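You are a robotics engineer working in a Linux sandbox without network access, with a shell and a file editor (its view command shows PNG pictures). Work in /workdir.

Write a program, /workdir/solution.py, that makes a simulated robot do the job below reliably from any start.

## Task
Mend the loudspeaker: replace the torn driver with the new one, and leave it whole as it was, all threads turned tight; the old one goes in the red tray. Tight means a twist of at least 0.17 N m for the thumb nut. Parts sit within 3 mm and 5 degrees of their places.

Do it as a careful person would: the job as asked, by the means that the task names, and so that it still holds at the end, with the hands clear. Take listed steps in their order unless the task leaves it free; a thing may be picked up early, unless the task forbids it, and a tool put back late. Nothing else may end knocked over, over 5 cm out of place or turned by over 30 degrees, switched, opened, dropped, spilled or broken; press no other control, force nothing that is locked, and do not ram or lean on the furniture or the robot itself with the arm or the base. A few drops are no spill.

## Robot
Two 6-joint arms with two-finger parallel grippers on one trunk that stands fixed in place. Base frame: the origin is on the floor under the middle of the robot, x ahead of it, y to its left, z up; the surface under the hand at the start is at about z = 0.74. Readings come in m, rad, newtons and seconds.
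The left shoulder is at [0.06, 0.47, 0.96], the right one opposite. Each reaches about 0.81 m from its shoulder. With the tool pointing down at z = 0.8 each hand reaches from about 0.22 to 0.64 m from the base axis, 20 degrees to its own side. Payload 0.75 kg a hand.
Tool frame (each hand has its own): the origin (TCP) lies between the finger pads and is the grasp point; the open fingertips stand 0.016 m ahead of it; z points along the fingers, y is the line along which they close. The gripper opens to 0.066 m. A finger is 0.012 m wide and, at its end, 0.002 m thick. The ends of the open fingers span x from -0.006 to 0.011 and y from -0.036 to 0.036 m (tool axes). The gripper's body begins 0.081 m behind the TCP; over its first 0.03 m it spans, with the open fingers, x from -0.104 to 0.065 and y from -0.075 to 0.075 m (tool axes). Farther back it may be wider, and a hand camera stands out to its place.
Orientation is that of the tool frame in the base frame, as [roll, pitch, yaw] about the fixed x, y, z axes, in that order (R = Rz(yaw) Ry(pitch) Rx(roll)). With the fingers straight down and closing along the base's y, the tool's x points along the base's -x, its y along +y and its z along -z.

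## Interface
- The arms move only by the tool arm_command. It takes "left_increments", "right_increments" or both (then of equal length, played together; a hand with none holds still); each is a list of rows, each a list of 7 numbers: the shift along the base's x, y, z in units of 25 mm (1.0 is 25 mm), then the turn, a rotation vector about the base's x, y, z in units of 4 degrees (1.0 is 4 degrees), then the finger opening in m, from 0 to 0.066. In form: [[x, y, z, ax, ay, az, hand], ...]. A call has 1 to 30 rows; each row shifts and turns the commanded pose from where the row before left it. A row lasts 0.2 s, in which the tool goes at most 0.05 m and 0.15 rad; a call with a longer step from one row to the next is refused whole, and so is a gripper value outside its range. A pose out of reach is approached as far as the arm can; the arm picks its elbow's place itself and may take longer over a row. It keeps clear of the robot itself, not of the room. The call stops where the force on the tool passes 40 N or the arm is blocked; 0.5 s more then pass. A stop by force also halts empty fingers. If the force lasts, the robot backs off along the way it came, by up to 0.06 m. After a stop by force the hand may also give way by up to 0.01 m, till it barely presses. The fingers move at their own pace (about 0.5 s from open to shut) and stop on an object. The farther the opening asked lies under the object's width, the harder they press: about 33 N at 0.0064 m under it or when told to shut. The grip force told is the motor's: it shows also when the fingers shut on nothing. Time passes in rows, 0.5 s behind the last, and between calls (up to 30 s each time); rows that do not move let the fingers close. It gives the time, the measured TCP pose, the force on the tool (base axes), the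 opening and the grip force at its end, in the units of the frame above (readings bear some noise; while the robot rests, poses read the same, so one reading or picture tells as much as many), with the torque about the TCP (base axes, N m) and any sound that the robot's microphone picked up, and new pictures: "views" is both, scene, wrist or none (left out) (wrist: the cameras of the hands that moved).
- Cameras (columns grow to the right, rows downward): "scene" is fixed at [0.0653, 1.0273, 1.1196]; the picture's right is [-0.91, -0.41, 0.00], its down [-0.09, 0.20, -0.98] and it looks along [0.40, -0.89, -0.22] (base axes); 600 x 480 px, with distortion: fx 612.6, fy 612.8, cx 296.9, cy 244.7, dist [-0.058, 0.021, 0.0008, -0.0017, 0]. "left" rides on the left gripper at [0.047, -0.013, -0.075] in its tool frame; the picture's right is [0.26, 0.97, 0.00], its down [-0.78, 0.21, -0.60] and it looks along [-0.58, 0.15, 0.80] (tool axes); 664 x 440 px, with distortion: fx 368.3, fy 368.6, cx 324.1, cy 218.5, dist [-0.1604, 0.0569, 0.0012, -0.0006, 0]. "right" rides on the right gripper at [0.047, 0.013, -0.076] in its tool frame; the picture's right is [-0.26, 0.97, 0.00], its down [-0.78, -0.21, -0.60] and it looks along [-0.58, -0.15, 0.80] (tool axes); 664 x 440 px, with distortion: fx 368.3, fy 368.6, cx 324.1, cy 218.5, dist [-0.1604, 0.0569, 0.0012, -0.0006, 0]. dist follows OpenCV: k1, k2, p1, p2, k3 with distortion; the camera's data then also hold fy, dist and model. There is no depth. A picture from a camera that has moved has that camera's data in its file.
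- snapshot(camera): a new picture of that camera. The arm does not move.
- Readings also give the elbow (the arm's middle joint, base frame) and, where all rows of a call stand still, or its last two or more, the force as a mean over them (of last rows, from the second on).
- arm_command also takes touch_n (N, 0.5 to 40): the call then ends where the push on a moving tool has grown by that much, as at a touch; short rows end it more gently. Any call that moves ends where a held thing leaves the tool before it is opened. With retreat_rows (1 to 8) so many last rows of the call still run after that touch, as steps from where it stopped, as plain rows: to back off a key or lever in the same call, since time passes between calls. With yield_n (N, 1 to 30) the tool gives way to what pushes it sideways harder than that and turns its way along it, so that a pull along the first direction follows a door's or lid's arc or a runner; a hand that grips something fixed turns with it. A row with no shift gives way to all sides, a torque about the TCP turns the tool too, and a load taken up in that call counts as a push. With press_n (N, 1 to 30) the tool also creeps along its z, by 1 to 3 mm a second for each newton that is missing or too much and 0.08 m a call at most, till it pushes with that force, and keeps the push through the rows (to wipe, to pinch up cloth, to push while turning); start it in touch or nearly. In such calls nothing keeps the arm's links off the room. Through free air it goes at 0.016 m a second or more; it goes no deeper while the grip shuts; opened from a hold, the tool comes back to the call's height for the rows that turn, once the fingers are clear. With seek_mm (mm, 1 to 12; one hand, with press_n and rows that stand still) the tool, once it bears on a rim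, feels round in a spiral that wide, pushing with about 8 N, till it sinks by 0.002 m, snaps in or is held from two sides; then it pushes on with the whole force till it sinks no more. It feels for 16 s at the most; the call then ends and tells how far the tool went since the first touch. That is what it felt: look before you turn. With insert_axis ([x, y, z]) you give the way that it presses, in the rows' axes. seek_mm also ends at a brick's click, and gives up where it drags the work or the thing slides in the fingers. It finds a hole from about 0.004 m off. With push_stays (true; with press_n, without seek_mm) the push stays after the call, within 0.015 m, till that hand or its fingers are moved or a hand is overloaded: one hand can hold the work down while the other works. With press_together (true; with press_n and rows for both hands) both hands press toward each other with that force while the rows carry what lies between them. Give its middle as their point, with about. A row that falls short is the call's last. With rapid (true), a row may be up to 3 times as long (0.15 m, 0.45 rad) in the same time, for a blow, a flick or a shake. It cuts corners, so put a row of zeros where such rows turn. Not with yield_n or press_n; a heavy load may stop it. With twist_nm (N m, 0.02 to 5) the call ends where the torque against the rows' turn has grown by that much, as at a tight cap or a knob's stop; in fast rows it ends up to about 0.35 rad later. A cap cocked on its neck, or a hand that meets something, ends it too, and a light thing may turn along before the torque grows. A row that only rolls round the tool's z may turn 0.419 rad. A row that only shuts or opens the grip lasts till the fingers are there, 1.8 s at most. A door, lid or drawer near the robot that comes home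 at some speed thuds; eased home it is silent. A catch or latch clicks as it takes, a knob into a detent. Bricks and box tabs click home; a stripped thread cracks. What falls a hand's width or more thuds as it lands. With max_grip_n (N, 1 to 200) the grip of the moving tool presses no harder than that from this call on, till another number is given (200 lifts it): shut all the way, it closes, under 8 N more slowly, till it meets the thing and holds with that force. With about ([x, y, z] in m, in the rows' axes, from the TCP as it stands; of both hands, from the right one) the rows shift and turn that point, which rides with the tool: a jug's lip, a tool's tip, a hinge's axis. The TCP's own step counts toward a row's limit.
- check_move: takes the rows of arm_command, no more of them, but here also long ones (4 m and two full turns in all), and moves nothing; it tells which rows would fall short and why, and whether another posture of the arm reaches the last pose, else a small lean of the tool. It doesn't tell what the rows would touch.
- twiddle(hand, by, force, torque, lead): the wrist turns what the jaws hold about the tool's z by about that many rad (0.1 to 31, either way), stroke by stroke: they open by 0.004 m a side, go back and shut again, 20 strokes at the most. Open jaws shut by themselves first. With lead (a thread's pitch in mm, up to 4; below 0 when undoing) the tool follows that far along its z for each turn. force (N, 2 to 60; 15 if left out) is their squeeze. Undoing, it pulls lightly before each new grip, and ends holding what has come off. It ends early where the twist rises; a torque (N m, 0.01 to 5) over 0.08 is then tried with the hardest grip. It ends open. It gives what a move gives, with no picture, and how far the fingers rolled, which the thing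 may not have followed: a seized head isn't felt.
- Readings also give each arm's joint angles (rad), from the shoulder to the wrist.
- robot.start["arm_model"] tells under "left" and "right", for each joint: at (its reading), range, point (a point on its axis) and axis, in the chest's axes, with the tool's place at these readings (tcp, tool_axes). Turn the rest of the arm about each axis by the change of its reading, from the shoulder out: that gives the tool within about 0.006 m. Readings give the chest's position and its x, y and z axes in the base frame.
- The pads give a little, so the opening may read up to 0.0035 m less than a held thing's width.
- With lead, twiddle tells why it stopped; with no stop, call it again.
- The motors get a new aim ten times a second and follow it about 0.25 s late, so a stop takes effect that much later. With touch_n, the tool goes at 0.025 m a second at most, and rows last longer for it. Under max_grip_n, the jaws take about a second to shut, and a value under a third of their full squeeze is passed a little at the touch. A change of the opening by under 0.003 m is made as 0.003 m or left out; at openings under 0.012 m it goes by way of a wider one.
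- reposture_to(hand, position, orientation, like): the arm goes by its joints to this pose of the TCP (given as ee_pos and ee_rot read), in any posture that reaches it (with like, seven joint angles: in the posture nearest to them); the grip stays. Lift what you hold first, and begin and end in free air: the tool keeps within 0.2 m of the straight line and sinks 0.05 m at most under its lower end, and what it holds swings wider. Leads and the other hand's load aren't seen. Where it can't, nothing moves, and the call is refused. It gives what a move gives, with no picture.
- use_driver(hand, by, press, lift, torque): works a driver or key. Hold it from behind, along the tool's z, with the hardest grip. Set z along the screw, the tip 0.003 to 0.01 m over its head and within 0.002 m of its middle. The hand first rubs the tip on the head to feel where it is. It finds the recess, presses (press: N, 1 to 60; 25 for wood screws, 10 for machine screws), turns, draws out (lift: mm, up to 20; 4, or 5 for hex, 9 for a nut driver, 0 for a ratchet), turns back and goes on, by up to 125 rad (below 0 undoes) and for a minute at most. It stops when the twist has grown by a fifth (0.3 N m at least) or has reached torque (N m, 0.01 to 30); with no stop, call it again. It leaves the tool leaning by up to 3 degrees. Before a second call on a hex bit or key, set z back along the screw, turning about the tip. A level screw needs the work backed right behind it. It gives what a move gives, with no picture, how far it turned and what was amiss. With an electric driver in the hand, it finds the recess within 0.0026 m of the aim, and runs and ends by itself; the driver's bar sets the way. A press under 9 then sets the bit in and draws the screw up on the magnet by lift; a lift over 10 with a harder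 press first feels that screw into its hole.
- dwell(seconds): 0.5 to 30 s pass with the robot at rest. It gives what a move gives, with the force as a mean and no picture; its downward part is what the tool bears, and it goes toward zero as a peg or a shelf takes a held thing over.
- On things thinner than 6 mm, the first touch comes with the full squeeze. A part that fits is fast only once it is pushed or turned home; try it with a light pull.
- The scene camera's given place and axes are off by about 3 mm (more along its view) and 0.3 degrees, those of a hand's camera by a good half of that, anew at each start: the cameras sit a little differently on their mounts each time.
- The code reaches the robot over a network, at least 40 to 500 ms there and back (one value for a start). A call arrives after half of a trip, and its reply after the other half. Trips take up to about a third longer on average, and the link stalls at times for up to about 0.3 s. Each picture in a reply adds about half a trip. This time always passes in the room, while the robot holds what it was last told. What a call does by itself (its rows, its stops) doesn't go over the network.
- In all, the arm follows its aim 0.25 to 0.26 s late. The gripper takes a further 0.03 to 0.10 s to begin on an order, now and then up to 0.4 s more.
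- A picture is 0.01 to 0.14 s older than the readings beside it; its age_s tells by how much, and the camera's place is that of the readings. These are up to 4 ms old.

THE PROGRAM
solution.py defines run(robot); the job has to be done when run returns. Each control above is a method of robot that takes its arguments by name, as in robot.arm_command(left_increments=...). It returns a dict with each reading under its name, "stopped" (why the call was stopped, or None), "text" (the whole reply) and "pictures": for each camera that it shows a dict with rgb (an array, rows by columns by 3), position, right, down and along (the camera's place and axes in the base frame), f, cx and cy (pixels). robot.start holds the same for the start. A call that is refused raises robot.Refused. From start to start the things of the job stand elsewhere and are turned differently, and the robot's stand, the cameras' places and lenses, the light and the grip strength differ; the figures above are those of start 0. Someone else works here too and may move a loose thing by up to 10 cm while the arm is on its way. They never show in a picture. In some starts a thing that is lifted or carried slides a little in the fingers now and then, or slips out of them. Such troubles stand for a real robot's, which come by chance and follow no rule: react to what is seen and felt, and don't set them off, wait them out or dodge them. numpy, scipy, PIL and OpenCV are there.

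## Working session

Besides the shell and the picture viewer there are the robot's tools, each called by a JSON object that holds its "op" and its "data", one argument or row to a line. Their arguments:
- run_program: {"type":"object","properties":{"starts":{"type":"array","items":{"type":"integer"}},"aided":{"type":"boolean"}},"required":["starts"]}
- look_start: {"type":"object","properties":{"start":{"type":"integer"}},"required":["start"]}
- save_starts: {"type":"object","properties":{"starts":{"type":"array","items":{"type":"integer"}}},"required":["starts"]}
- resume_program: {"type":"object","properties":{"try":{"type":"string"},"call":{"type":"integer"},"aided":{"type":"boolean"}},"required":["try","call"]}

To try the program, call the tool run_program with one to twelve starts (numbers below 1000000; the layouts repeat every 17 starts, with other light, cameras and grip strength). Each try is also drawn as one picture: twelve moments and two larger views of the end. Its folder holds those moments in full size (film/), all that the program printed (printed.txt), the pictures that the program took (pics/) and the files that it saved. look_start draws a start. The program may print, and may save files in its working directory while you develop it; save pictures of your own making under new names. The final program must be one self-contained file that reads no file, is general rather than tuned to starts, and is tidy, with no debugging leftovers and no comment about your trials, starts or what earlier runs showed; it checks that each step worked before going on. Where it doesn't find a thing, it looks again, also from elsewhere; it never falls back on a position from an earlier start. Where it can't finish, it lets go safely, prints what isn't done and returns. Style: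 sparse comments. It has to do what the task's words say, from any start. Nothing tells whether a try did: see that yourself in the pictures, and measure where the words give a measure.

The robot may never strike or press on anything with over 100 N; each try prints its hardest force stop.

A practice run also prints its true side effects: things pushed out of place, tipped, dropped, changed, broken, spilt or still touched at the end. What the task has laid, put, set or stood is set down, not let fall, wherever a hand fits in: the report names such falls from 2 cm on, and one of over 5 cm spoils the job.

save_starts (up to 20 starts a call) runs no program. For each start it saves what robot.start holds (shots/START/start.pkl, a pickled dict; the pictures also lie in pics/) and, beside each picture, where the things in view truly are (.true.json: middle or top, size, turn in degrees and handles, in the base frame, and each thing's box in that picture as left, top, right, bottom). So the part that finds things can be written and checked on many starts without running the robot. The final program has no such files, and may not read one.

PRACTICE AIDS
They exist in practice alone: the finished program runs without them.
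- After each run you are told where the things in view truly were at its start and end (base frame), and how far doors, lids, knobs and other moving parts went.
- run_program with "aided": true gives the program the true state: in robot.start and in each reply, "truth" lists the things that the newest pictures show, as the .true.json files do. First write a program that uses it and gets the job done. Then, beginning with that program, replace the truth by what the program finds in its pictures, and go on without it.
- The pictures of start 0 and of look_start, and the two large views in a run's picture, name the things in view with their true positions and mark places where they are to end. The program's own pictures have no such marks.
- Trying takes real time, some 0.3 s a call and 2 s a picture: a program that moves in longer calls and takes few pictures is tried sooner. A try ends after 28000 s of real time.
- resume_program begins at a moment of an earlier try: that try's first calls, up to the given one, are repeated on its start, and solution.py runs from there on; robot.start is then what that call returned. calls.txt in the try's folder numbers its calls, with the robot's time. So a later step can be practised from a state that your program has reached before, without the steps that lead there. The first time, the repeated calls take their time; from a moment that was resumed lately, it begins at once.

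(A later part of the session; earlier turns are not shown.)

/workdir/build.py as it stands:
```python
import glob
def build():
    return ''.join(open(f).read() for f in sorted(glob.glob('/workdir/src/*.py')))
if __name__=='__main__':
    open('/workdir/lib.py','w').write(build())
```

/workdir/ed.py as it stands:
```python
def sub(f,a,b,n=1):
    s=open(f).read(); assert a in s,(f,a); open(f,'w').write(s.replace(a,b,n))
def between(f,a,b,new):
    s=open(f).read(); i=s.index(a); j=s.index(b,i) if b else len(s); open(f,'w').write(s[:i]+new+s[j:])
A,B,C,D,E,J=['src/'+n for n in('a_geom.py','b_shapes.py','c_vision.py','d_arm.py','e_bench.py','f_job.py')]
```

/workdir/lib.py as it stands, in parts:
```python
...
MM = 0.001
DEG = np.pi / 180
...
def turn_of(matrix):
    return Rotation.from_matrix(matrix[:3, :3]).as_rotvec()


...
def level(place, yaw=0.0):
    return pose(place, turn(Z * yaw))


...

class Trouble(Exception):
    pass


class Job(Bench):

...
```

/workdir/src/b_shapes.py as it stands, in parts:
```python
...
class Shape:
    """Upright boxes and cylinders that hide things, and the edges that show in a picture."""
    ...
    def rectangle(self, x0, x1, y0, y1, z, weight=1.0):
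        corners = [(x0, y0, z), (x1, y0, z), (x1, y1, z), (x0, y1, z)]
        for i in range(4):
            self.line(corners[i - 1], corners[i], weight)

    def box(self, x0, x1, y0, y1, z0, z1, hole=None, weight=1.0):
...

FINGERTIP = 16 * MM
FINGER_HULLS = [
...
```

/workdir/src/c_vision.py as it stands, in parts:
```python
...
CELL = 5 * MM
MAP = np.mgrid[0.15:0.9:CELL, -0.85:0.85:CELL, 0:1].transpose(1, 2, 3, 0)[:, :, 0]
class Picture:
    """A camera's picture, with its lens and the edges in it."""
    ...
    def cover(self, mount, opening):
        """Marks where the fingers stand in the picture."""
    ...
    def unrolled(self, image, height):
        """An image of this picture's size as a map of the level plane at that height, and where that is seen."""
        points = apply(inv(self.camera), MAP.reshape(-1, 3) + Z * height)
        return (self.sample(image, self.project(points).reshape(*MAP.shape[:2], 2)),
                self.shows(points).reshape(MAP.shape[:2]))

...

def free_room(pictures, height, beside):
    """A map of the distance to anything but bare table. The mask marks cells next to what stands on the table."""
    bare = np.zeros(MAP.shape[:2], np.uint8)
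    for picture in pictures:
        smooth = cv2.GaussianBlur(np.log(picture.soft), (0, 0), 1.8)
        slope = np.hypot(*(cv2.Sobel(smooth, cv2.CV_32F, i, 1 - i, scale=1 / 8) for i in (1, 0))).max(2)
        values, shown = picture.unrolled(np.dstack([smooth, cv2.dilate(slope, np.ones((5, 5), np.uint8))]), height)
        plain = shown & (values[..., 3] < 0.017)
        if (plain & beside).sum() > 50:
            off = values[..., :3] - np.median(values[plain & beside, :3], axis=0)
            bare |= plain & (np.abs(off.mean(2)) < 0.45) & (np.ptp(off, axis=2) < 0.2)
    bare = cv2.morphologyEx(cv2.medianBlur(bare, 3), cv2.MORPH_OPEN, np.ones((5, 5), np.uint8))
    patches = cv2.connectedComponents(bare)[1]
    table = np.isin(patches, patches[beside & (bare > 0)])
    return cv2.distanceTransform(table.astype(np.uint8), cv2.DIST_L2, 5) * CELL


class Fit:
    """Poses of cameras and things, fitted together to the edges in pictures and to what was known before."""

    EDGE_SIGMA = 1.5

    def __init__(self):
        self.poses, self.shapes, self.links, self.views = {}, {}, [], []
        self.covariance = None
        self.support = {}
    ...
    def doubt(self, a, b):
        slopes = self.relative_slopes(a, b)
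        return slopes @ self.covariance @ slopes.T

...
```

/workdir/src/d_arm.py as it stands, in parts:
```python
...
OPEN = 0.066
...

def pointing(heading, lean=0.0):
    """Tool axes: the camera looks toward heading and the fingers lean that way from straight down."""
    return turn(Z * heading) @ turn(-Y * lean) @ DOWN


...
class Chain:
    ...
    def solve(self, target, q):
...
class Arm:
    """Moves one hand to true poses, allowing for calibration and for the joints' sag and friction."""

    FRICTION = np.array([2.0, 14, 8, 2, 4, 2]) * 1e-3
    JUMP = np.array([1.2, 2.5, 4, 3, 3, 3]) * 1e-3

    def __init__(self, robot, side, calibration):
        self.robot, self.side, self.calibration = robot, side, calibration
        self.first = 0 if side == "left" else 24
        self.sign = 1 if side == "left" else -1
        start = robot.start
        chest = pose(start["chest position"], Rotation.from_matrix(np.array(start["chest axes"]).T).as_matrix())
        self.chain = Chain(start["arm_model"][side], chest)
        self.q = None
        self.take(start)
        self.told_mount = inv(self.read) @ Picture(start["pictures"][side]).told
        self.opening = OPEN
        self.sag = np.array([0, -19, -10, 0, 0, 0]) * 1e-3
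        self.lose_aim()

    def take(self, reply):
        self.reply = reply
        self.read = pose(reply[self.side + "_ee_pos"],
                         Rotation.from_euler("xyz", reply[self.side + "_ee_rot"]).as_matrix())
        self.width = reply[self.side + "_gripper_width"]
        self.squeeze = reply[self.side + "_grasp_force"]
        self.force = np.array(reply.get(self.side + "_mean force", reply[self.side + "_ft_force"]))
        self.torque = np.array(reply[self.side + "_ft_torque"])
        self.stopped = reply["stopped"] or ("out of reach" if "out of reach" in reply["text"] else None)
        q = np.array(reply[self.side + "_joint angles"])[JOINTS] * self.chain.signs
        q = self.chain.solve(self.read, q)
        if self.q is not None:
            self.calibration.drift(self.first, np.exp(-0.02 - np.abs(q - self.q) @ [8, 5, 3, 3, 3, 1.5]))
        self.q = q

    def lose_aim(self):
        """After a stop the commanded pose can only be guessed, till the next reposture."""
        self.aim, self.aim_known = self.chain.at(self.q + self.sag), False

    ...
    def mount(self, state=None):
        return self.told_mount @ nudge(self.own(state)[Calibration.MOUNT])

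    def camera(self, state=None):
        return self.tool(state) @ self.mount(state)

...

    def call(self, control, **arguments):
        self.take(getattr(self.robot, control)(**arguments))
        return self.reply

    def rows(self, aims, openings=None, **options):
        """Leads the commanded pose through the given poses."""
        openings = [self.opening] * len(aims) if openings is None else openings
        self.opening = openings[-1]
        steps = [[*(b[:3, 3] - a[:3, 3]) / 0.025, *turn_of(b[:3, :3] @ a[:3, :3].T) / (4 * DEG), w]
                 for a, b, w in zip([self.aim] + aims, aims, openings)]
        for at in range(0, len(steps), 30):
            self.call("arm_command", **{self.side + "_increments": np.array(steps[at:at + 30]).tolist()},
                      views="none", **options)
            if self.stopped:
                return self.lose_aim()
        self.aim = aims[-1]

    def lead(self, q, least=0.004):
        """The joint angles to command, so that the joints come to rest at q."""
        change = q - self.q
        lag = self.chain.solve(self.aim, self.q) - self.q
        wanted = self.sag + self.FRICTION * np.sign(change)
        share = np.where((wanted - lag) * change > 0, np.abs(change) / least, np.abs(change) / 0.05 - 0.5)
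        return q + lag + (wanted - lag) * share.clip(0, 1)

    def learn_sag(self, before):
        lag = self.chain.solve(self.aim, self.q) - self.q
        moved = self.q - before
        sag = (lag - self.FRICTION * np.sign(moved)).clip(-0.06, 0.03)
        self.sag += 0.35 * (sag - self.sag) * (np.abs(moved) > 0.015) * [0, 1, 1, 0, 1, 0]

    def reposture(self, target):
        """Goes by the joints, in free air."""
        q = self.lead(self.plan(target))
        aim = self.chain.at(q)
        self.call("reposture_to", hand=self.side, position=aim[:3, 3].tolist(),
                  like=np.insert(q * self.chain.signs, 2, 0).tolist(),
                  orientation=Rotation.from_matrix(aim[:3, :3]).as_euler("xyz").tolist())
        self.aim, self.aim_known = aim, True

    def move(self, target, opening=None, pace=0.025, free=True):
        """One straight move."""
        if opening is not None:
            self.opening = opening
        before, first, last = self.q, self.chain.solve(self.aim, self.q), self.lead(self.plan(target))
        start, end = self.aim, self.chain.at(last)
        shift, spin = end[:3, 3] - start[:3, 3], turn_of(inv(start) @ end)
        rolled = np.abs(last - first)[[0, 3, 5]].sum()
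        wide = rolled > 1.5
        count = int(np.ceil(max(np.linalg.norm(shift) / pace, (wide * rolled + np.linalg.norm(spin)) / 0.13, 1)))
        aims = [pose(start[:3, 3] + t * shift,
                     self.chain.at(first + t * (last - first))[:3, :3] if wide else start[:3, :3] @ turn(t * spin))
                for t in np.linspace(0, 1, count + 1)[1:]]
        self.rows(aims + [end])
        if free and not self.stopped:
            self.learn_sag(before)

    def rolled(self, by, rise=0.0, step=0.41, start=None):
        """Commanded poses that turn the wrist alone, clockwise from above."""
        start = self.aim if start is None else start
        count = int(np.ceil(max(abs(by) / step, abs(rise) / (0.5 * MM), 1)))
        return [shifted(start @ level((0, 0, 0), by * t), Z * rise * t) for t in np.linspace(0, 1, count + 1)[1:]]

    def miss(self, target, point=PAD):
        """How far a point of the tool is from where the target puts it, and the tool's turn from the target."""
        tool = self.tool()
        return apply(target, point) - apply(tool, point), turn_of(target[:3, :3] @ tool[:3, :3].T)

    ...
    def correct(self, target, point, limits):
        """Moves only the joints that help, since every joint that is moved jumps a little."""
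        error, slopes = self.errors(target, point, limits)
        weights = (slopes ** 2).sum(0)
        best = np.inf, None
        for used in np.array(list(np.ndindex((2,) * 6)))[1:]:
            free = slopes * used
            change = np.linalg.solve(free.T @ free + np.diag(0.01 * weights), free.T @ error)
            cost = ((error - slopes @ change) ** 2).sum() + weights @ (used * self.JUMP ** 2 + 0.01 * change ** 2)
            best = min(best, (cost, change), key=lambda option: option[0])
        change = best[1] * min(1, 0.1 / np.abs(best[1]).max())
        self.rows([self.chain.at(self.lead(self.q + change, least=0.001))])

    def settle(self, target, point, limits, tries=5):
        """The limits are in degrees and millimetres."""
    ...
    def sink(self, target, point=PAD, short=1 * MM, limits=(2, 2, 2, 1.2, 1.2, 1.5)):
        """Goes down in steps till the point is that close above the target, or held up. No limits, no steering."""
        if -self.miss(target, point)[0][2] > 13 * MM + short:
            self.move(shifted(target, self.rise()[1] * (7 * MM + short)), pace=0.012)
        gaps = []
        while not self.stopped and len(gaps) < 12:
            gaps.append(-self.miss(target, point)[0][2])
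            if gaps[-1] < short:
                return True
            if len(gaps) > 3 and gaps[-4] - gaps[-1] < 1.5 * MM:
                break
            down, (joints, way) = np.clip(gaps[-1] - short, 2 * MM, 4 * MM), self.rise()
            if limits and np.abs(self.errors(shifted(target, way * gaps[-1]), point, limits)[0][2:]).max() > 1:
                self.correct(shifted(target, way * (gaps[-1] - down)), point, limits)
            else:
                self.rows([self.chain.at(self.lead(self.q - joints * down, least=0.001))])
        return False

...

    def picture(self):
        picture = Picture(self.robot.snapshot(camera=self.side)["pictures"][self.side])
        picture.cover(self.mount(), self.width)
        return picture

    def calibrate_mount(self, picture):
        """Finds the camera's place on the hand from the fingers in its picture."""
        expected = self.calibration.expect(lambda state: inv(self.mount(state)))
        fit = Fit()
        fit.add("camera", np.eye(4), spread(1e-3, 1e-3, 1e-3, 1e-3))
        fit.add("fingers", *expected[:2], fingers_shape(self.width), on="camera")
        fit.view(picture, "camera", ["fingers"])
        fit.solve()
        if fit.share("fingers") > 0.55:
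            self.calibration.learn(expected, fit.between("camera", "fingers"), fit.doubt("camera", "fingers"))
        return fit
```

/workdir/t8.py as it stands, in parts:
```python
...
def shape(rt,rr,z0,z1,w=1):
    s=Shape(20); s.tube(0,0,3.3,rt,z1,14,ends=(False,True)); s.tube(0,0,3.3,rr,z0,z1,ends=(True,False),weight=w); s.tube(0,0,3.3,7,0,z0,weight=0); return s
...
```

```bash
cd /workdir; sed -n '/===== torn/,$p' runs/022_start1/log.txt | sed 's/ T\[.*\] w/ w/; s/arm_ //' | cut -c1-200; cat runs/014_start0/log.txt | cut -c1-200 | head -40
```

```text
===== torn
  #154 t276 repo r n1 d[0 0 0] r0  -> [ 268.5 -395.7 1027. ] F[1.7 1.3 0.9] w26.8 g0
--- grasp torn driver left lean 26 rel -30 headings -29 -30 gaps 10.5 20.0 0.0s
  #155 t280 l n16 d[ 198.4 -443.1  -89.3] r27  -> [458.4 -45.8 921.3] F[-4.6  5.  -1.1] w35.7 g0
      miss [-0.3  1.  -0.7] [ 0.4  0.6 -0.1] dq [ -657.  1361. -1465.  -211.  -294.  -496.] lag [ -2.   5. -42.  -6.  17.   4.] sag [-17. -19.   7.]
  look #156 l 1.7s cab 0.72/290 jump [ 0.04 -0.11  0.22 |  -1.02   0.80  -0.46] td:0.76/597
    sink from [ -0.4   1.6 -58. ]
  #157 t283 l n7 d[ -1.6   4.1 -60. ] r2  -> [458.  -43.  867.2] F[ 0.4 -0.7  0.7] w31.9 g0
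      miss [1.2 0.1 4.9] [-0.3 -0.2  0.1] dq [  -2.   32.  116.  -27. -128.  -33.] lag [ -2.   1. -18.  -2.   8.  -2.] sag [-16. -21.   9.]
  #158 t284 l n1 d[-0.2  0.2 -2.1] r0  -> [457.5 -42.6 862.8] F[-0.7  1.9  1.1] w31.9 g0
    sink True [ 1.  -0.9  0.8]
  #159 t285 l n1 d[ 1.2 -2.   1. ] r1  -> [457.5 -43.  861.3] F[-2.1  4.6  0.4] w31.9 g0
      corr [-0.3 -0.6  0.2  1.4  0.2  0.8] > [-0.1 -0.4 -0.3  1.   0.6  2.4] cmd [ -0.  -0.   0.  -0. -13.  -6.] got [ -0.   2.   1.  -0.  -4. -11.] lag [ -1.  -4. -21.  -2.   2.   3.]
  #160 t286 l n2 d[0. 0. 0.] r0  -> [458.3 -43.6 861.4] F[-0.7  1.1  3.3] w20.3 g33
  #161 t288 l n9 d[ 0.3 -0.  78. ] r2  -> [455.3 -42.4 900.6] F[ 1.9 -2.5 -6.3] w20.3 g33
      miss [ 3.9  0.9 19.9] [-0.  -2.1 -0.2] dq [   0.   -7. -128.   26.  165.   48.] lag [  2. -57. -32.   1.   5.   9.] sag [-16. -22.   6.]
  look #162 l 1.7s cab 0.67/123 jump [-0.09 -0.08 -0.01 |  -1.07   1.65  -0.08] rn:0.82/90 td:0.61/795 
      held torn driver [-6.35 25.08 -28.99 |   2.04   0.00  12.31] in cab [ 1.41  1.10 -0.39 |  -0.84   0.46  39.16]
  #163 t290 l n4 d[-38.5   1.6  41. ] r1  -> [446.  -33.4 880.5] F[-4.7  5.4 -4.1] w20.3 g34 stops so far: 1, the hardest at 40 N stopped in row 4 (left hand): the force on the tool passed its limit a
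      miss [ -2.8 -25.8  87.8] [ 0.1 -5.3 -2.2] dq [ -7.  -1.  55. -12.   8. -43.] lag [ -0. -16. -22.  -0.   6.  -0.] sag [-16. -22.   6.]
  #164 t291 repo l n1 d[0 0 0] r0  -> [445.8 -33.  881.1] F[-2.3  2.8 -4.9] w20.3 g32 stops so far: 1, the hardest at 40 N
  #165 t294 l n10 d[-43.3 289.1  74.6] r6  -> [404.4 250.7 964.4] F[ 2.8 -1.7 -4.9] w20.4 g33 heard: thud stops so far: 1, the hardest at 40 N
      miss [-2.2  0.4 -1.1] [ 0.1 -0.3 -0.3] dq [ 402. -958. 1273.  176. -452.  451.] lag [  4. -39.   2.   5. -13.  11.] sag [-19. -17.   1.]
  look #166 l 2.0s cab 0.09/98 jump [-0.00  0.00  0.00 |   0.00   0.00   0.00] ln:0.14/31 td:0.40/745 
      held torn driver [-6.35 25.08 -28.99 |   2.04   0.00  12.31] in cab [ 0.10  0.30 -0.53 | -42.67 294.46 106.11]
the torn driver has left the fingers
TROUBLE the torn driver has left the fingers
     TRUTH new driver [0.432, -0.281, 0.774] -102.0 0
     TRUTH spacer sleeve [0.361, 0.168, 0.861] -117.0 0
     TRUTH spacer sleeve [0.348, 0.118, 0.861] -125.0 0
     TRUTH speaker guard [0.419, -0.518, 0.749] -105.0 0
     TRUTH thumb nut [0.37, 0.068, 0.857] -131.0 0
     TRUTH torn driver [0.414, 0.243, 0.938] -100.0 23
     TRUTH loudspeaker cabinet [0.421, 0.105, 0.816] -101.0 0
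--- grasp right nut right lean 0 rel -0 headings 46 45 gaps 2.9 8.8 0.6s
  #41 t91 arm_ r n4 d[-1.3 -2.  -9.4] r15  -> [365.  -73.6 927.5] F[ 3.3  3.8 -0.2] T[-0.09, 0.09, 0.02] w40.7 g0
      miss [ 1.3  0.6 -0.1] [-0.1  0.2  0. ] dq [  -0.  -69.  135.   -5. -146.  259.] lag [  2. -29. -10.  -4.   4.   4.] sag [-19. -10.   3.]
  look #42 r 1.6s cab 0.58/383 jump [-0.02  0.01 -0.18 |   0.03  -0.01   0.26] rn:0.68/119 rs:0.58/20 gg:0.75/676 td:0.79/250
    sink from [  0.3   1.3 -56.7]
  #43 t93 arm_ r n7 d[ -0.2   0.4 -62.3] r2  -> [364.7 -72.6 879.2] F[0.5 0.6 0.8] T[-0.07, 0.03, -0.02] w36.8 g0
      miss [ 0.8 -0.5  0.2] [ 0.2  0.1 -0.2] dq [   4.   50.   79.   -5. -127.    2.] lag [-0. -2. -9. -1.  4.  5.] sag [-18. -13.   5.]
  #44 t94 arm_ r n1 d[ 0.5  0.2 -4. ] r0  -> [364.9 -72.5 875.3] F[0.  0.1 1.1] T[-0.09, 0.08, 0.03] w36.8 g0
  #45 t95 arm_ r n1 d[ 0.4  0.1 -3.4] r0  -> [365.2 -72.  871.7] F[-0.1  0.1  1.1] T[-0.07, 0.05, 0.0] w36.8 g0
    sink True [ 0.4 -0.3 -1.3]
  #46 t96 arm_ r n2 d[0. 0. 0.] r0  -> [365.3 -72.1 871.2] F[-1.4 -1.8  2. ] T[0.11, -0.02, 0.03] w23.4 g33
  #47 t98 arm_ r n9 d[ 1.3  1.4 74.4] r2  -> [364.4 -72.  912.7] F[-0.1  0.8 -2.2] T[0.07, -0.09, 0.02] w0.0 g26 stopped in row 7 (right hand): the held thing left the tool; the commanded pose is now 
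      miss [ 0.5 -1.1 14.8] [-0.2 -0.5 -0. ] dq [ -2. -38. -77.   8. 125.  -1.] lag [ -0. -18. -13.   0.   5.  -0.] sag [-18. -13.   5.]
  look #48 r 1.8s cab 0.62/457 jump [ 0.11 -0.03 -0.12 |  -0.05   0.17   0.65] rn:0.12/87 td:0.73/85 
      held right nut [-0.26  0.10  0.22 |   2.46   0.04  19.83] in cab [ 0.00  0.81 45.33 | -47.22 -71.12  40.93]
the right nut has left the fingers
  #49 t100 arm_ r n2 d[0. 0. 0.] r0  -> [364.7 -72.4 912.9] F[-0.3 -0.4 -0.1] T[-0.06, 0.07, 0.01] w65.9 g0
  #50 t101 repo r n1 d[0 0 0] r0  -> [365.  -71.8 917.6] F[-0.5 -1.4 -0.8] T[0.03, -0.09, -0.02] w65.9 g0
  #51 t102 arm_ r n4 d[-22.8 -28.9  36.4] r19  -> [344.  -98.2 953.9] F[2.2 2.5 0.5] T[-0.04, 0.08, -0.03] w65.9 g0
      miss [-0.4 -0.5 -1.2] [-0.1  0.2  0.3] dq [   3. -347.  455.   -2. -424. -112.] lag [ -1. -32.  -3.   3.   0. -10.] sag [-18. -12.   5.]
  look #52 r 0.4s cab 0.59/320 jump [ 0.09  0.03  0.23 |   0.39   1.59  -0.72] ln:0.65/60 ls:0.56/15 rs:0.68/21 gg:0.78/772 td:0.74/358
found [(np.float64(99.0), np.float64(0.6861105632997777), array([ 0.363, -0.076,  0.85 ]), 'baffle'), (np.float64(86.0), np.float64(0.702755852743592), array([ 0.363, -0.076,  0.85 ]), 'baffle')]
--- grasp right nut right lean 0 rel -0 headings 46 45 gaps 2.9 8.8 0.6s
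  #53 t104 arm_ r n4 d[ 22.9  24.5 -34.7] r20  -> [363.8 -73.9 927. ] F[-3.5 -2.5 -1.2] T[0.04, -0.05, 0.02] w41.0 g0
      miss [-1.1 -1.7  0.4] [ 0.1  0.1 -0.3] dq [  -3.  320. -442.   -0.  423.  109.] lag [ -6.  -5. -18.   6.  10.   1.] sag [-18. -11.   5.]
  look #54 r 1.8s cab 0.59/354 jump [-0.01 -0.16  0.09 |  -0.12  -0.15   0.68] rn:0.67/120 rs:0.58/20 gg:0.75/691 td:0.79/248
  #55 t106 arm_ r n2 d[ 1.2 -1.  -0. ] r0  -> [365.4 -75.2 926.8] F[-2.  -2.3 -0.9] T[0.04, -0.1, 0.0] w41.0 g0
      miss [0.1 0.5 0.2] [-0.  -0.2  0.3] dq [-4.  3. -4.  1.  5.  1.] lag [ -5.  -8. -14.   5.   5.  -5.] sag [-18. -11.   5.]
    sink from [ -0.7  -0.2 -55.9]
  #56 t108 arm_ r n6 d[ -2.3  -0.9 -52. ] r1  -> [364.2 -77.  878.1] F[-0.8 -0.4  0.2] T[0.05, 0.02, 0.04] w37.0 g0
      miss [1.9 0.5 1.4] [ 0.  -0.2 -0.2] dq [   0.   41.   98.   -1. -137.   -3.] lag [ -1.  -4. -11.   2.   3.   1.] sag [-18. -14.   6.]
  #57 t108 arm_ r n1 d[ 0.4  1.1 -4. ] r0  -> [363.9 -77.3 873.6] F[-0.8 -1.3  0.3] T[-0.08, 0.08, -0.01] w37.0 g0
  #58 t109 arm_ r n1 d[ 0.7  1.3 -2. ] r0  -> [363.9 -76.6 870.2] F[-1.9 -2.   0. ] T[-0.05, 0.06, 0.02] w37.0 g0
    sink True [1.1 1.5 0.3]
  #59 t110 arm_ r n2 d[ 1.1  1.3 11.1] r2  -> [365.4 -74.6 869.2] F[ 2.9  3.1 -0.1] T[-0.07, 0.08, 0.01] w37.0 g0
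      miss [-0.8 -0.1  1. ] [-0.   0.1 -0. ] dq [ -0.  -3.   8.   1. -24.  -1.] lag [ -0. -34.  -5.   0.   0.   2.] sag [-18. -14.   5.]
  #60 t112 arm_ r n2 d[0. 0. 0.] r0  -> [365.2 -74.4 869.6] F[ 2.2  2.8 -0.5] T[-0.02, 0.03, 0.01] w23.2 g33
  #61 t114 arm_ r n8 d[-0.4 -1.  62.5] r0  -> [365.3 -74.9 928.6] F[ 0.4  1.  -2.4] T[0.11, -0.03, 0.06] w23.2 g33
      miss [-0.6  0.2 -1.1] [-0.  -0.2  0. ] dq [  -1.  -56. -107.   -0.  169.    3.] lag [ -1. -37. -11.  -1.  -1.   2.] sag [-20. -10.   2.]
  look #62 r 1.4s cab 0.62/368 jump [ 0.09  0.14 -0.36 |   0.41  -0.57   0.47] rn:0.61/108 gg:0.78/324 td:0.80/98 
```

```bash
cd /workdir; cp -r src v/src_before_e3; cat > v/e3.py <<'EOF'
import sys; sys.path.insert(0,'/workdir')
from ed import *
# ---- shapes
sub(B,'''FINGERTIP = 16 * MM''','''TRAY_SIZE, TRAY_FLOOR = np.array([200, 170]) * MM, 5 * MM


def tray_shape():
    s = Shape(130)
    for x0, x1, y0, y1 in (-100, 100, -85, -78), (-100, 100, 78, 85), (-100, -93, -85, 85), (93, 100, -85, 85):
        s.box(x0, x1, y0, y1, 0, 28, weight=0)
    s.rectangle(-100, 100, -85, 85, 28)
    s.rectangle(-100, 100, -85, 85, 0)
    s.rectangle(-93, 93, -78, 78, 28, 0.3)
    s.rectangle(-93, 93, -78, 78, 5, 0.5)
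    return s


FINGERTIP = 16 * MM''')
# ---- vision
between(C,'def free_room(','class Fit:','''def free_room(pictures, height, row):
    """A map of the distance to anything but bare table. Most of the cells that row marks are table."""
    bare = np.zeros(MAP.shape[:2], np.uint8)
    for picture in pictures:
        smooth = cv2.GaussianBlur(np.log(picture.soft), (0, 0), 1.8)
        slope = np.hypot(*(cv2.Sobel(smooth, cv2.CV_32F, i, 1 - i, scale=1 / 8) for i in (1, 0))).max(2)
        values, shown = picture.unrolled(np.dstack([smooth, cv2.dilate(slope, np.ones((3, 3), np.uint8))]), height)
        plain = shown & (values[..., 3] < 0.035)
        if (plain & row).sum() > 50:
            off = values[..., :3] - np.median(values[plain & row, :3], axis=0)
            bare |= plain & (np.abs(off.mean(2)) < 0.22) & (np.ptp(off, axis=2) < 0.14)
    return cv2.distanceTransform(cv2.medianBlur(bare, 3), cv2.DIST_L2, 5) * CELL


''')
# ---- arm
sub(D,'''def pointing(''','''class Trouble(Exception):
    pass


def pointing(''')
sub(D,'''    FRICTION = np.array([2.0, 14, 8, 2, 4, 2]) * 1e-3
''','')
sub(D,'''        self.opening = OPEN
        self.sag = np.array([0, -19, -10, 0, 0, 0]) * 1e-3
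''','''        self.opening, self.laden = OPEN, False
''')
sub(D,'''        self.stopped = reply["stopped"] or ("out of reach" if "out of reach" in reply["text"] else None)
''','''        self.stopped = reply["stopped"] or ("out of reach" if "out of reach" in reply["text"] else None)
''')
sub(D,'''self.chain.at(self.q + self.sag), False''','''self.chain.at(self.q + self.band(self.q)[1]), False''')
between(D,'    def call(self','    def reposture(','''    def call(self, control, **arguments):
        try:
            self.take(getattr(self.robot, control)(**arguments))
        except self.robot.Refused as refusal:
            raise Trouble(f"the {self.side} arm refused a move: {refusal}")
        if self.stopped:
            self.lose_aim()
            raise Trouble(f"the {self.side} arm fell short: {self.stopped}")

    def rows(self, aims, openings=None, **options):
        """Leads the commanded pose through the given poses."""
        openings = [self.opening] * len(aims) if openings is None else openings
        self.opening = openings[-1]
        steps = []
        for a, b, opening in zip([self.aim] + aims, aims, openings):
            shift, spin = b[:3, 3] - a[:3, 3], turn_of(b[:3, :3] @ a[:3, :3].T)
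            roll = np.linalg.norm(np.cross(spin, a[:3, 2])) < 1e-5
            count = int(max(np.linalg.norm(shift) / 0.048, np.linalg.norm(spin) / (0.418 if roll else 0.145))) + 1
            steps += [[*shift / count / 0.025, *spin / count / (4 * DEG), opening]] * count
        for at in range(0, len(steps), 30):
            self.call("arm_command", **{self.side + "_increments": np.array(steps[at:at + 30]).tolist()},
                      views="none", **options)
        self.aim = aims[-1]

    def band(self, q):
        """The least and the greatest lead of the command over the joints at which friction holds them still."""
        out = np.linalg.norm((self.chain.at(q)[:3, 3] - self.chain.shoulder)[:2])
        return (np.array([[-2, np.interp(out, [0.2, 0.55], [-14, -40]), -15, -3, -3, -3], [2, -5, -2, 3, 3, 3]])
                - self.laden * np.array([[0, 13, 6, 0, 0, 0], [0, 3, 6, 0, 0, 0]])) * 1e-3

    def eased(self):
        """The command under which the arm pushes least."""
        return self.chain.at(self.q + self.band(self.q).mean(0))

    def lead(self, q, least=0.004):
        """The joint angles to command, so that the joints come to rest at q."""
        change, (low, high) = q - self.q, self.band(q)
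        lag = (self.chain.solve(self.aim, self.q) - self.q).clip(low - 0.04, high + 0.04)
        wanted = np.where(change > 0, high, low)
        share = np.where((wanted - lag) * change > 0, np.abs(change) / least, np.abs(change) / 0.05 - 0.5)
        return q + lag + (wanted - lag) * share.clip(0, 1)

''')
sub(D,'''    def move(self, target, opening=None, pace=0.025, free=True):''','''    def move(self, target, opening=None, pace=0.025):''')
sub(D,'''        before, first, last = self.q, self.chain.solve''','''        first, last = self.chain.solve''')
sub(D,'''        self.rows(aims + [end])
        if free and not self.stopped:
            self.learn_sag(before)
''','''        self.rows(aims + [end])
''')
between(D,'    def rolled(','    def miss(','''    def rolled(self, by, start):
        """Commanded poses that turn the wrist alone, clockwise from above."""
        return [start @ level((0, 0, 0), by * t) for t in np.linspace(0, 1, int(abs(by) / 0.417) + 2)[1:]]

''')
sub(D,'''        self.rows([self.chain.at(self.lead(self.q + change, least=0.001))])

''','''        if np.abs(change).max() > 5e-4:
            self.rows([self.chain.at(self.lead(self.q + change, least=0.001))])

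''')
sub(D,'''        while not self.stopped and len(gaps) < 12:''','''        while len(gaps) < 14:''')
sub(D,'''            if len(gaps) > 3 and gaps[-4] - gaps[-1] < 1.5 * MM:
                break''','''            stalled = gaps[-2 if self.force[2] > 7 else -4:]
            if len(gaps) > 1 and len(stalled) != 3 and (len(gaps) > 3 or self.force[2] > 7) and stalled[0] - stalled[-1] < 1.5 * MM:
                break''')
between(D,'            stalled = gaps','            down, (joints','''            back = 2 if self.force[2] > 7 else 4
            if len(gaps) >= back and gaps[-back] - gaps[-1] < 0.4 * MM * back:
                break
''')
between(D,'    def picture(self)','    def calibrate_mount','''    def picture(self, reply=None):
        picture = Picture((reply or self.robot.snapshot(camera=self.side))["pictures"][self.side])
        picture.cover(self.mount(), self.width)
        picture.camera = self.camera()
        return picture

''')
sub(D,'''fit.doubt("camera", "fingers"))
        return fit
''','''fit.doubt("camera", "fingers"))
''')
EOF
python3 v/e3.py && python3 build.py; sed -n '/def sink/,/def holds/p' src/d_arm.py; sed -n '/===== nut_on1/,/CHECKPOINT tight1/p' runs/022_start10/log.txt | sed 's/arm_ //' | cut -c1-200 | tail -60
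```

```text
    def sink(self, target, point=PAD, short=1 * MM, limits=(2, 2, 2, 1.2, 1.2, 1.5)):
        """Goes down in steps till the point is that close above the target, or held up. No limits, no steering."""
        if -self.miss(target, point)[0][2] > 13 * MM + short:
            self.move(shifted(target, self.rise()[1] * (7 * MM + short)), pace=0.012)
        gaps = []
        while len(gaps) < 14:
            gaps.append(-self.miss(target, point)[0][2])
            if gaps[-1] < short:
                return True
            back = 2 if self.force[2] > 7 else 4
            if len(gaps) >= back and gaps[-back] - gaps[-1] < 0.4 * MM * back:
                break
            down, (joints, way) = np.clip(gaps[-1] - short, 2 * MM, 4 * MM), self.rise()
            if limits and np.abs(self.errors(shifted(target, way * gaps[-1]), point, limits)[0][2:]).max() > 1:
                self.correct(shifted(target, way * (gaps[-1] - down)), point, limits)
            else:
                self.rows([self.chain.at(self.lead(self.q - joints * down, least=0.001))])
        return False

    def holds(self, part):
  #322 t489 r n1 d[-0.3 -0.3 -5.6] r1  -> [409.1 -19.1 906.7] F[-2.8 -4.8 -0.9] T[0.01, 0.02, -0.02] w24.0 g33
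  #323 t490 r n1 d[-0.4 -0.6 -8. ] r1  -> [409.1 -19.  903.6] F[-1.2 -3.   2.5] T[0.13, -0.18, 0.01] w24.0 g33
    sink True [0.1 0.3 6.6]
  look #324 r 1.6s cab 0.58/368 jump [-0.09 -0.03 -0.20 |  -0.21  -0.11  -0.31] rn:0.69/179 rs:0.68/24 gg:0.66/484 nd:0.62/302 
      held right nut [ 0.92  0.75 -0.14 |   1.54  -0.30  17.75] in cab [-0.81  0.65 60.04 |   0.49 -67.17  36.65]
    sink from [-0.5  0.2  0.7]
    sink True [-0.5  0.2  0.7]
  #325 t492 r n3 d[0. 0. 3.] r0  -> [407.8 -20.  901.6] F[-2.2 -3.3 -0.5] T[0.04, -0.05, -0.01] w36.8 g0
     TRUTH thumb nut [0.364, 0.118, 0.857] -116.0 0
     TRUTH thumb nut [0.408, -0.018, 0.894] 180.0 0
     TRUTH loudspeaker cabinet [0.409, 0.049, 0.816] -91.0 0
=== CHECKPOINT nut_on1 at call 325, wall 686 {'reposture_to': 18, 'arm_command': 543, 'snapshot': 91}
===== tight1
  #326 t494 r n7 d[0. 0. 0.] r158  -> [407.1 -19.8 898.2] F[1.3 3.1 0.5] T[-0.02, 0.07, 0.0] w36.8 g0
  #327 t495 r n1 d[ 1.5 -1.4 19.8] r2  -> [407.5 -21.8 903.8] F[ 5.   6.2 -0.9] T[-0.03, 0.01, 0.02] w36.8 g0
      corr [-0.7 -1.2 -0.   0.3 -1.7  9.5] > [-0.2 -1.1 -0.4  1.6 -0.1  3.9] cmd [ -0. -35.   0. -10.   8.  -0.] got [  0. -12.   4.  -8.   6.  -7.] lag [  1. -40.  -8.  -2.   2.  -2.]
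  #328 t496 r n1 d[1.5 2.  4.1] r1  -> [408.7 -20.1 908.1] F[ 0.5  0.1 -1.6] T[0.04, -0.09, 0.02] w36.8 g0
      corr [-0.2 -1.1 -0.4  1.6 -0.1  3.9] > [-0.3 -0.3 -0.1 -0.6 -0.2 -0.4] cmd [ -0.  -7.   0.  -0. -11.  12.] got [-1. -6. -2.  2. -7.  5.] lag [  2. -41.  -6.  -4.  -3.   5.]
  #329 t503 r n30 d[0. 0. 0.] r0 {'twist_nm': 0.12} -> [408.8 -19.1 910.3] F[4.9 5.8 0.6] T[-0.03, 0.03, -0.02] w35.6 g0
  look #330 r 1.5s cab 0.76/141 jump [ 0.15  0.07 -0.59 |  -0.35  -0.27  -0.38] rn:0.62/162 rs:0.46/15 gg:0.61/817 nd:0.67/433
  #331 t505 r n1 d[-3.4 -4.4 -9.3] r2  -> [404.7 -23.7 902.4] F[-0.8  0.2 -1. ] T[0.01, -0.05, -0.02] w35.6 g0
      corr [ 0.   0.3  0.  -2.8  0.3 -4. ] > [-0.  -1.5 -0.4  3.7 -0.1  4. ] cmd [-0. -0. 31. -0. -0. -0.] got [ 0. -1. 28.  1.  4. -7.] lag [ -1. -30. -15.  -0.   6.  -2.]
  #332 t506 r n1 d[3.3 4.3 7.4] r2  -> [407.5 -21.  904.8] F[ 2.4  2.4 -1.2] T[-0.06, 0.03, -0.03] w35.6 g0
      corr [-0.  -1.5 -0.4  3.7 -0.1  4. ] > [ 0.  -0.2 -0.  -0.4  0.5  1.6] cmd [ -0. -13.   0.  -0. -25.  11.] got [ -0.  -3.  -2.  -1. -16.   7.] lag [ -1. -40. -13.   1.  -3.   2.]
  #333 t513 r n30 d[0. 0. 0.] r0 {'twist_nm': 0.12} -> [408.4 -19.1 908.2] F[ 3.9  5.7 -0.3] T[-0.04, 0.05, -0.01] w36.0 g0
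  #334 t514 r n1 d[ -2.   -2.6 -17.1] r2  -> [406.1 -20.9 905.1] F[0.7 1.7 1.2] T[-0.03, -0.02, 0.06] w36.0 g0
      corr [ 0.1  0.7  0.  -2.6  0.  -2.6] > [-0.1 -0.2 -0.4  0.4 -0.7  0.5] cmd [-0. 30.  0. -0. 11. -0.] got [-0.  2.  7.  4.  7. -7.] lag [ -2.  -5. -22.  -1.  11.  -2.]
  #335 t521 r n30 d[0. 0. 0.] r0 {'twist_nm': 0.12} -> [407.4 -21.9 899.7] F[ 1.7  3.2 -0.7] T[-0.01, 0.07, 0.0] w35.6 g0
  look #336 r 1.5s cab 0.77/129 jump [ 0.09  0.05 -0.22 |  -0.38  -0.18   0.13] rn:0.63/175 rs:0.50/18 gg:0.59/732 nd:0.67/416
  #337 t522 r n1 d[-0.7  1.8 14.6] r2  -> [406.5 -21.9 901.5] F[ 1.9  3.  -1.8] T[0.05, -0.02, 0.0] w35.6 g0
      corr [ 0.  -0.8  0.  -0.   1.2  5.2] > [-0.2 -1.  -0.3  0.6  0.5  3.4] cmd [ -0. -26.   0.   8.  -0.  -0.] got [ 0. -1. -5.  3.  8. -6.] lag [  0. -43.  -9.   5.  -1.  -4.]
  #338 t523 r n1 d[0.1 0.1 3.6] r1  -> [406.5 -21.4 906.6] F[ 1.7  3.  -1.5] T[0.02, -0.02, -0.02] w35.6 g0
      corr [-0.2 -1.  -0.3  0.6  0.5  3.4] > [-0.2 -0.5  0.   0.1  0.2 -1.7] cmd [-0. -6.  0. -0. -0. 12.] got [ 0. -9.  1.  1.  0.  6.] lag [  0. -40.  -9.   4.  -1.   2.]
  #339 t530 r n30 d[0. 0. 0.] r0 {'twist_nm': 0.12} -> [405.9 -21.  909. ] F[ 1.5  0.7 -1.1] T[-0.01, -0.04, 0.02] w35.6 g0
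  #340 t531 r n1 d[ -0.7  -0.9 -18.2] r2  -> [406.5 -20.7 906.3] F[1.7 0.8 1.4] T[-0.05, 0.03, 0.01] w35.6 g0
      corr [-0.5 -0.1 -0.   0.1 -0.6 -4.9] > [-0.5 -0.  -0.1 -0.6 -0.3 -2.2] cmd [-0. 32.  0. -0. -0. -0.] got [-0.  3.  4. -0. -7. -1.] lag [  1.  -2. -22.  -1.  13.  -3.]
  #341 t538 r n30 d[0. 0. 0.] r0 {'twist_nm': 0.12} -> [406.9 -21.2 903.4] F[1.2 2.1 0.9] T[-0.03, 0.1, -0.02] w36.0 g0
  look #342 r 1.5s cab 0.74/138 jump [-0.02  0.06 -0.21 |   0.06  -0.64  -0.10] rn:0.64/167 rs:0.42/17 gg:0.59/751 nd:0.67/428
  #343 t546 r n30 d[0. 0. 0.] r0 {'twist_nm': 0.12} -> [405.5 -20.8 900.9] F[2.  2.8 1.1] T[0.07, 0.03, 0.0] w36.0 g0
  #344 t550 r n30 d[0. 0. 0.] r0 {'twist_nm': 0.12} -> [405.7 -21.9 898.8] F[1.9 3.4 0.7] T[-0.05, 0.06, 0.02] w35.6 g0 stopped in row 16 (right hand): the torque grew by the amount asked; the command
  #345 t551 r n2 d[0. 0. 0.] r0  -> [405.6 -22.1 898.3] F[ 0.7  1.1 -0.1] T[-0.01, 0.01, 0.02] w35.6 g0
  look #346 r 1.6s cab 0.74/194 jump [ 0.24 -0.03  0.09 |   0.16   0.01   0.59] rn:0.64/175 gg:0.62/684 nd:0.71/281
  #347 t554 r n8 d[0. 0. 0.] r177  -> [405.7 -22.  893.7] F[3.3 4.6 0.4] T[-0.03, 0.06, 0.0] w35.6 g0
  look #348 r 1.6s cab 0.50/406 jump [-0.03  0.02 -0.20 |   0.14   0.57   0.45] rn:0.61/180 ls:0.53/13 rs:0.52/23 gg:0.64/714 nd:0.61/335
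  #349 t556 r n1 d[ 3.9  5.  16.9] r3  -> [408.5 -19.1 902.4] F[ 2.1  2.8 -1.4] T[-0.07, 0.04, 0.01] w35.6 g0
      corr [-0.5 -1.1  0.   2.3  0.4  8.7] > [-0.4  0.7  0.2 -2.1  0.8 -0.1] cmd [ -0. -29.   0.  -0. -26.   9.] got [ -0. -15.  -1.  -2. -15.   3.] lag [ -0. -35. -25.   3.   6.   3.]
  #350 t557 r n1 d[-2.8 -0.3 -0.1] r1  -> [408.3 -19.1 904.3] F[ 3.3  3.5 -1.2] T[0.1, 0.0, 0.03] w35.6 g0
      corr [-0.4  0.7  0.2 -2.1  0.8 -0.1] > [-0.4  0.8  0.3 -2.   0.6 -2.1] cmd [ 3. -0.  0. -0. 10. -0.] got [-0. -3.  0.  1.  2.  2.] lag [  3. -32. -25.   2.  14.   1.]
  #351 t558 r n1 d[ -1.7  -2.1 -16.3] r2  -> [407.  -20.1 904.7] F[0.2 1.3 0.9] T[-0.04, -0.01, 0.01] w35.6 g0
      corr [-0.4  0.8  0.3 -2.   0.6 -2.1] > [-0.5  0.4  0.2 -0.3  0.2 -2.5] cmd [-0. 28.  0. -0.  8. -0.] got [ 0. -2.  2.  2.  7. -2.] lag [  3.  -2. -27.  -0.  16.   3.]
  #352 t559 r n2 d[0. 0. 0.] r0  -> [407.  -20.2 904.6] F[2.  2.2 2.3] T[-0.05, -0.02, 0.01] w23.2 g33
  #353 t560 r n1 d[0. 0. 0.] r8  -> [407.2 -20.  904.5] F[4.6 3.6 4.6] T[-0.02, 0.01, 0.31] w23.2 g33
  #354 t561 r n1 d[0. 0. 0.] r1  -> [407.3 -19.9 904.4] F[3.8 4.6 7.3] T[-0.05, -0.02, 0.31] w23.2 g33
  #355 t562 r n2 d[0. 0. 0.] r0  -> [406.3 -20.8 902.7] F[1.8 2.1 2. ] T[-0.05, 0.06, 0.02] w36.4 g0
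  #356 t563 r n4 d[-0.8 -1.  33.3] r0  -> [405.8 -21.5 937.7] F[-4.2 -5.3 -0.5] T[0.06, -0.07, -0.01] w36.4 g0
      miss [ 1.  -0.   4.9] [-0. -0.  0.] dq [  -0.    8. -132.    0.  124.    1.] lag [  3.  17. -65.   1.  36.   2.] sag [-21. -26.  11.]
     TRUTH thumb nut [0.364, 0.118, 0.857] -117.0 0
     TRUTH thumb nut [0.406, -0.02, 0.888] 152.0 0
     TRUTH loudspeaker cabinet [0.408, 0.047, 0.816] -92.0 0
=== CHECKPOINT tight1 at call 356, wall 772 {'reposture_to': 18, 'arm_command': 621, 'snapshot': 97}
```

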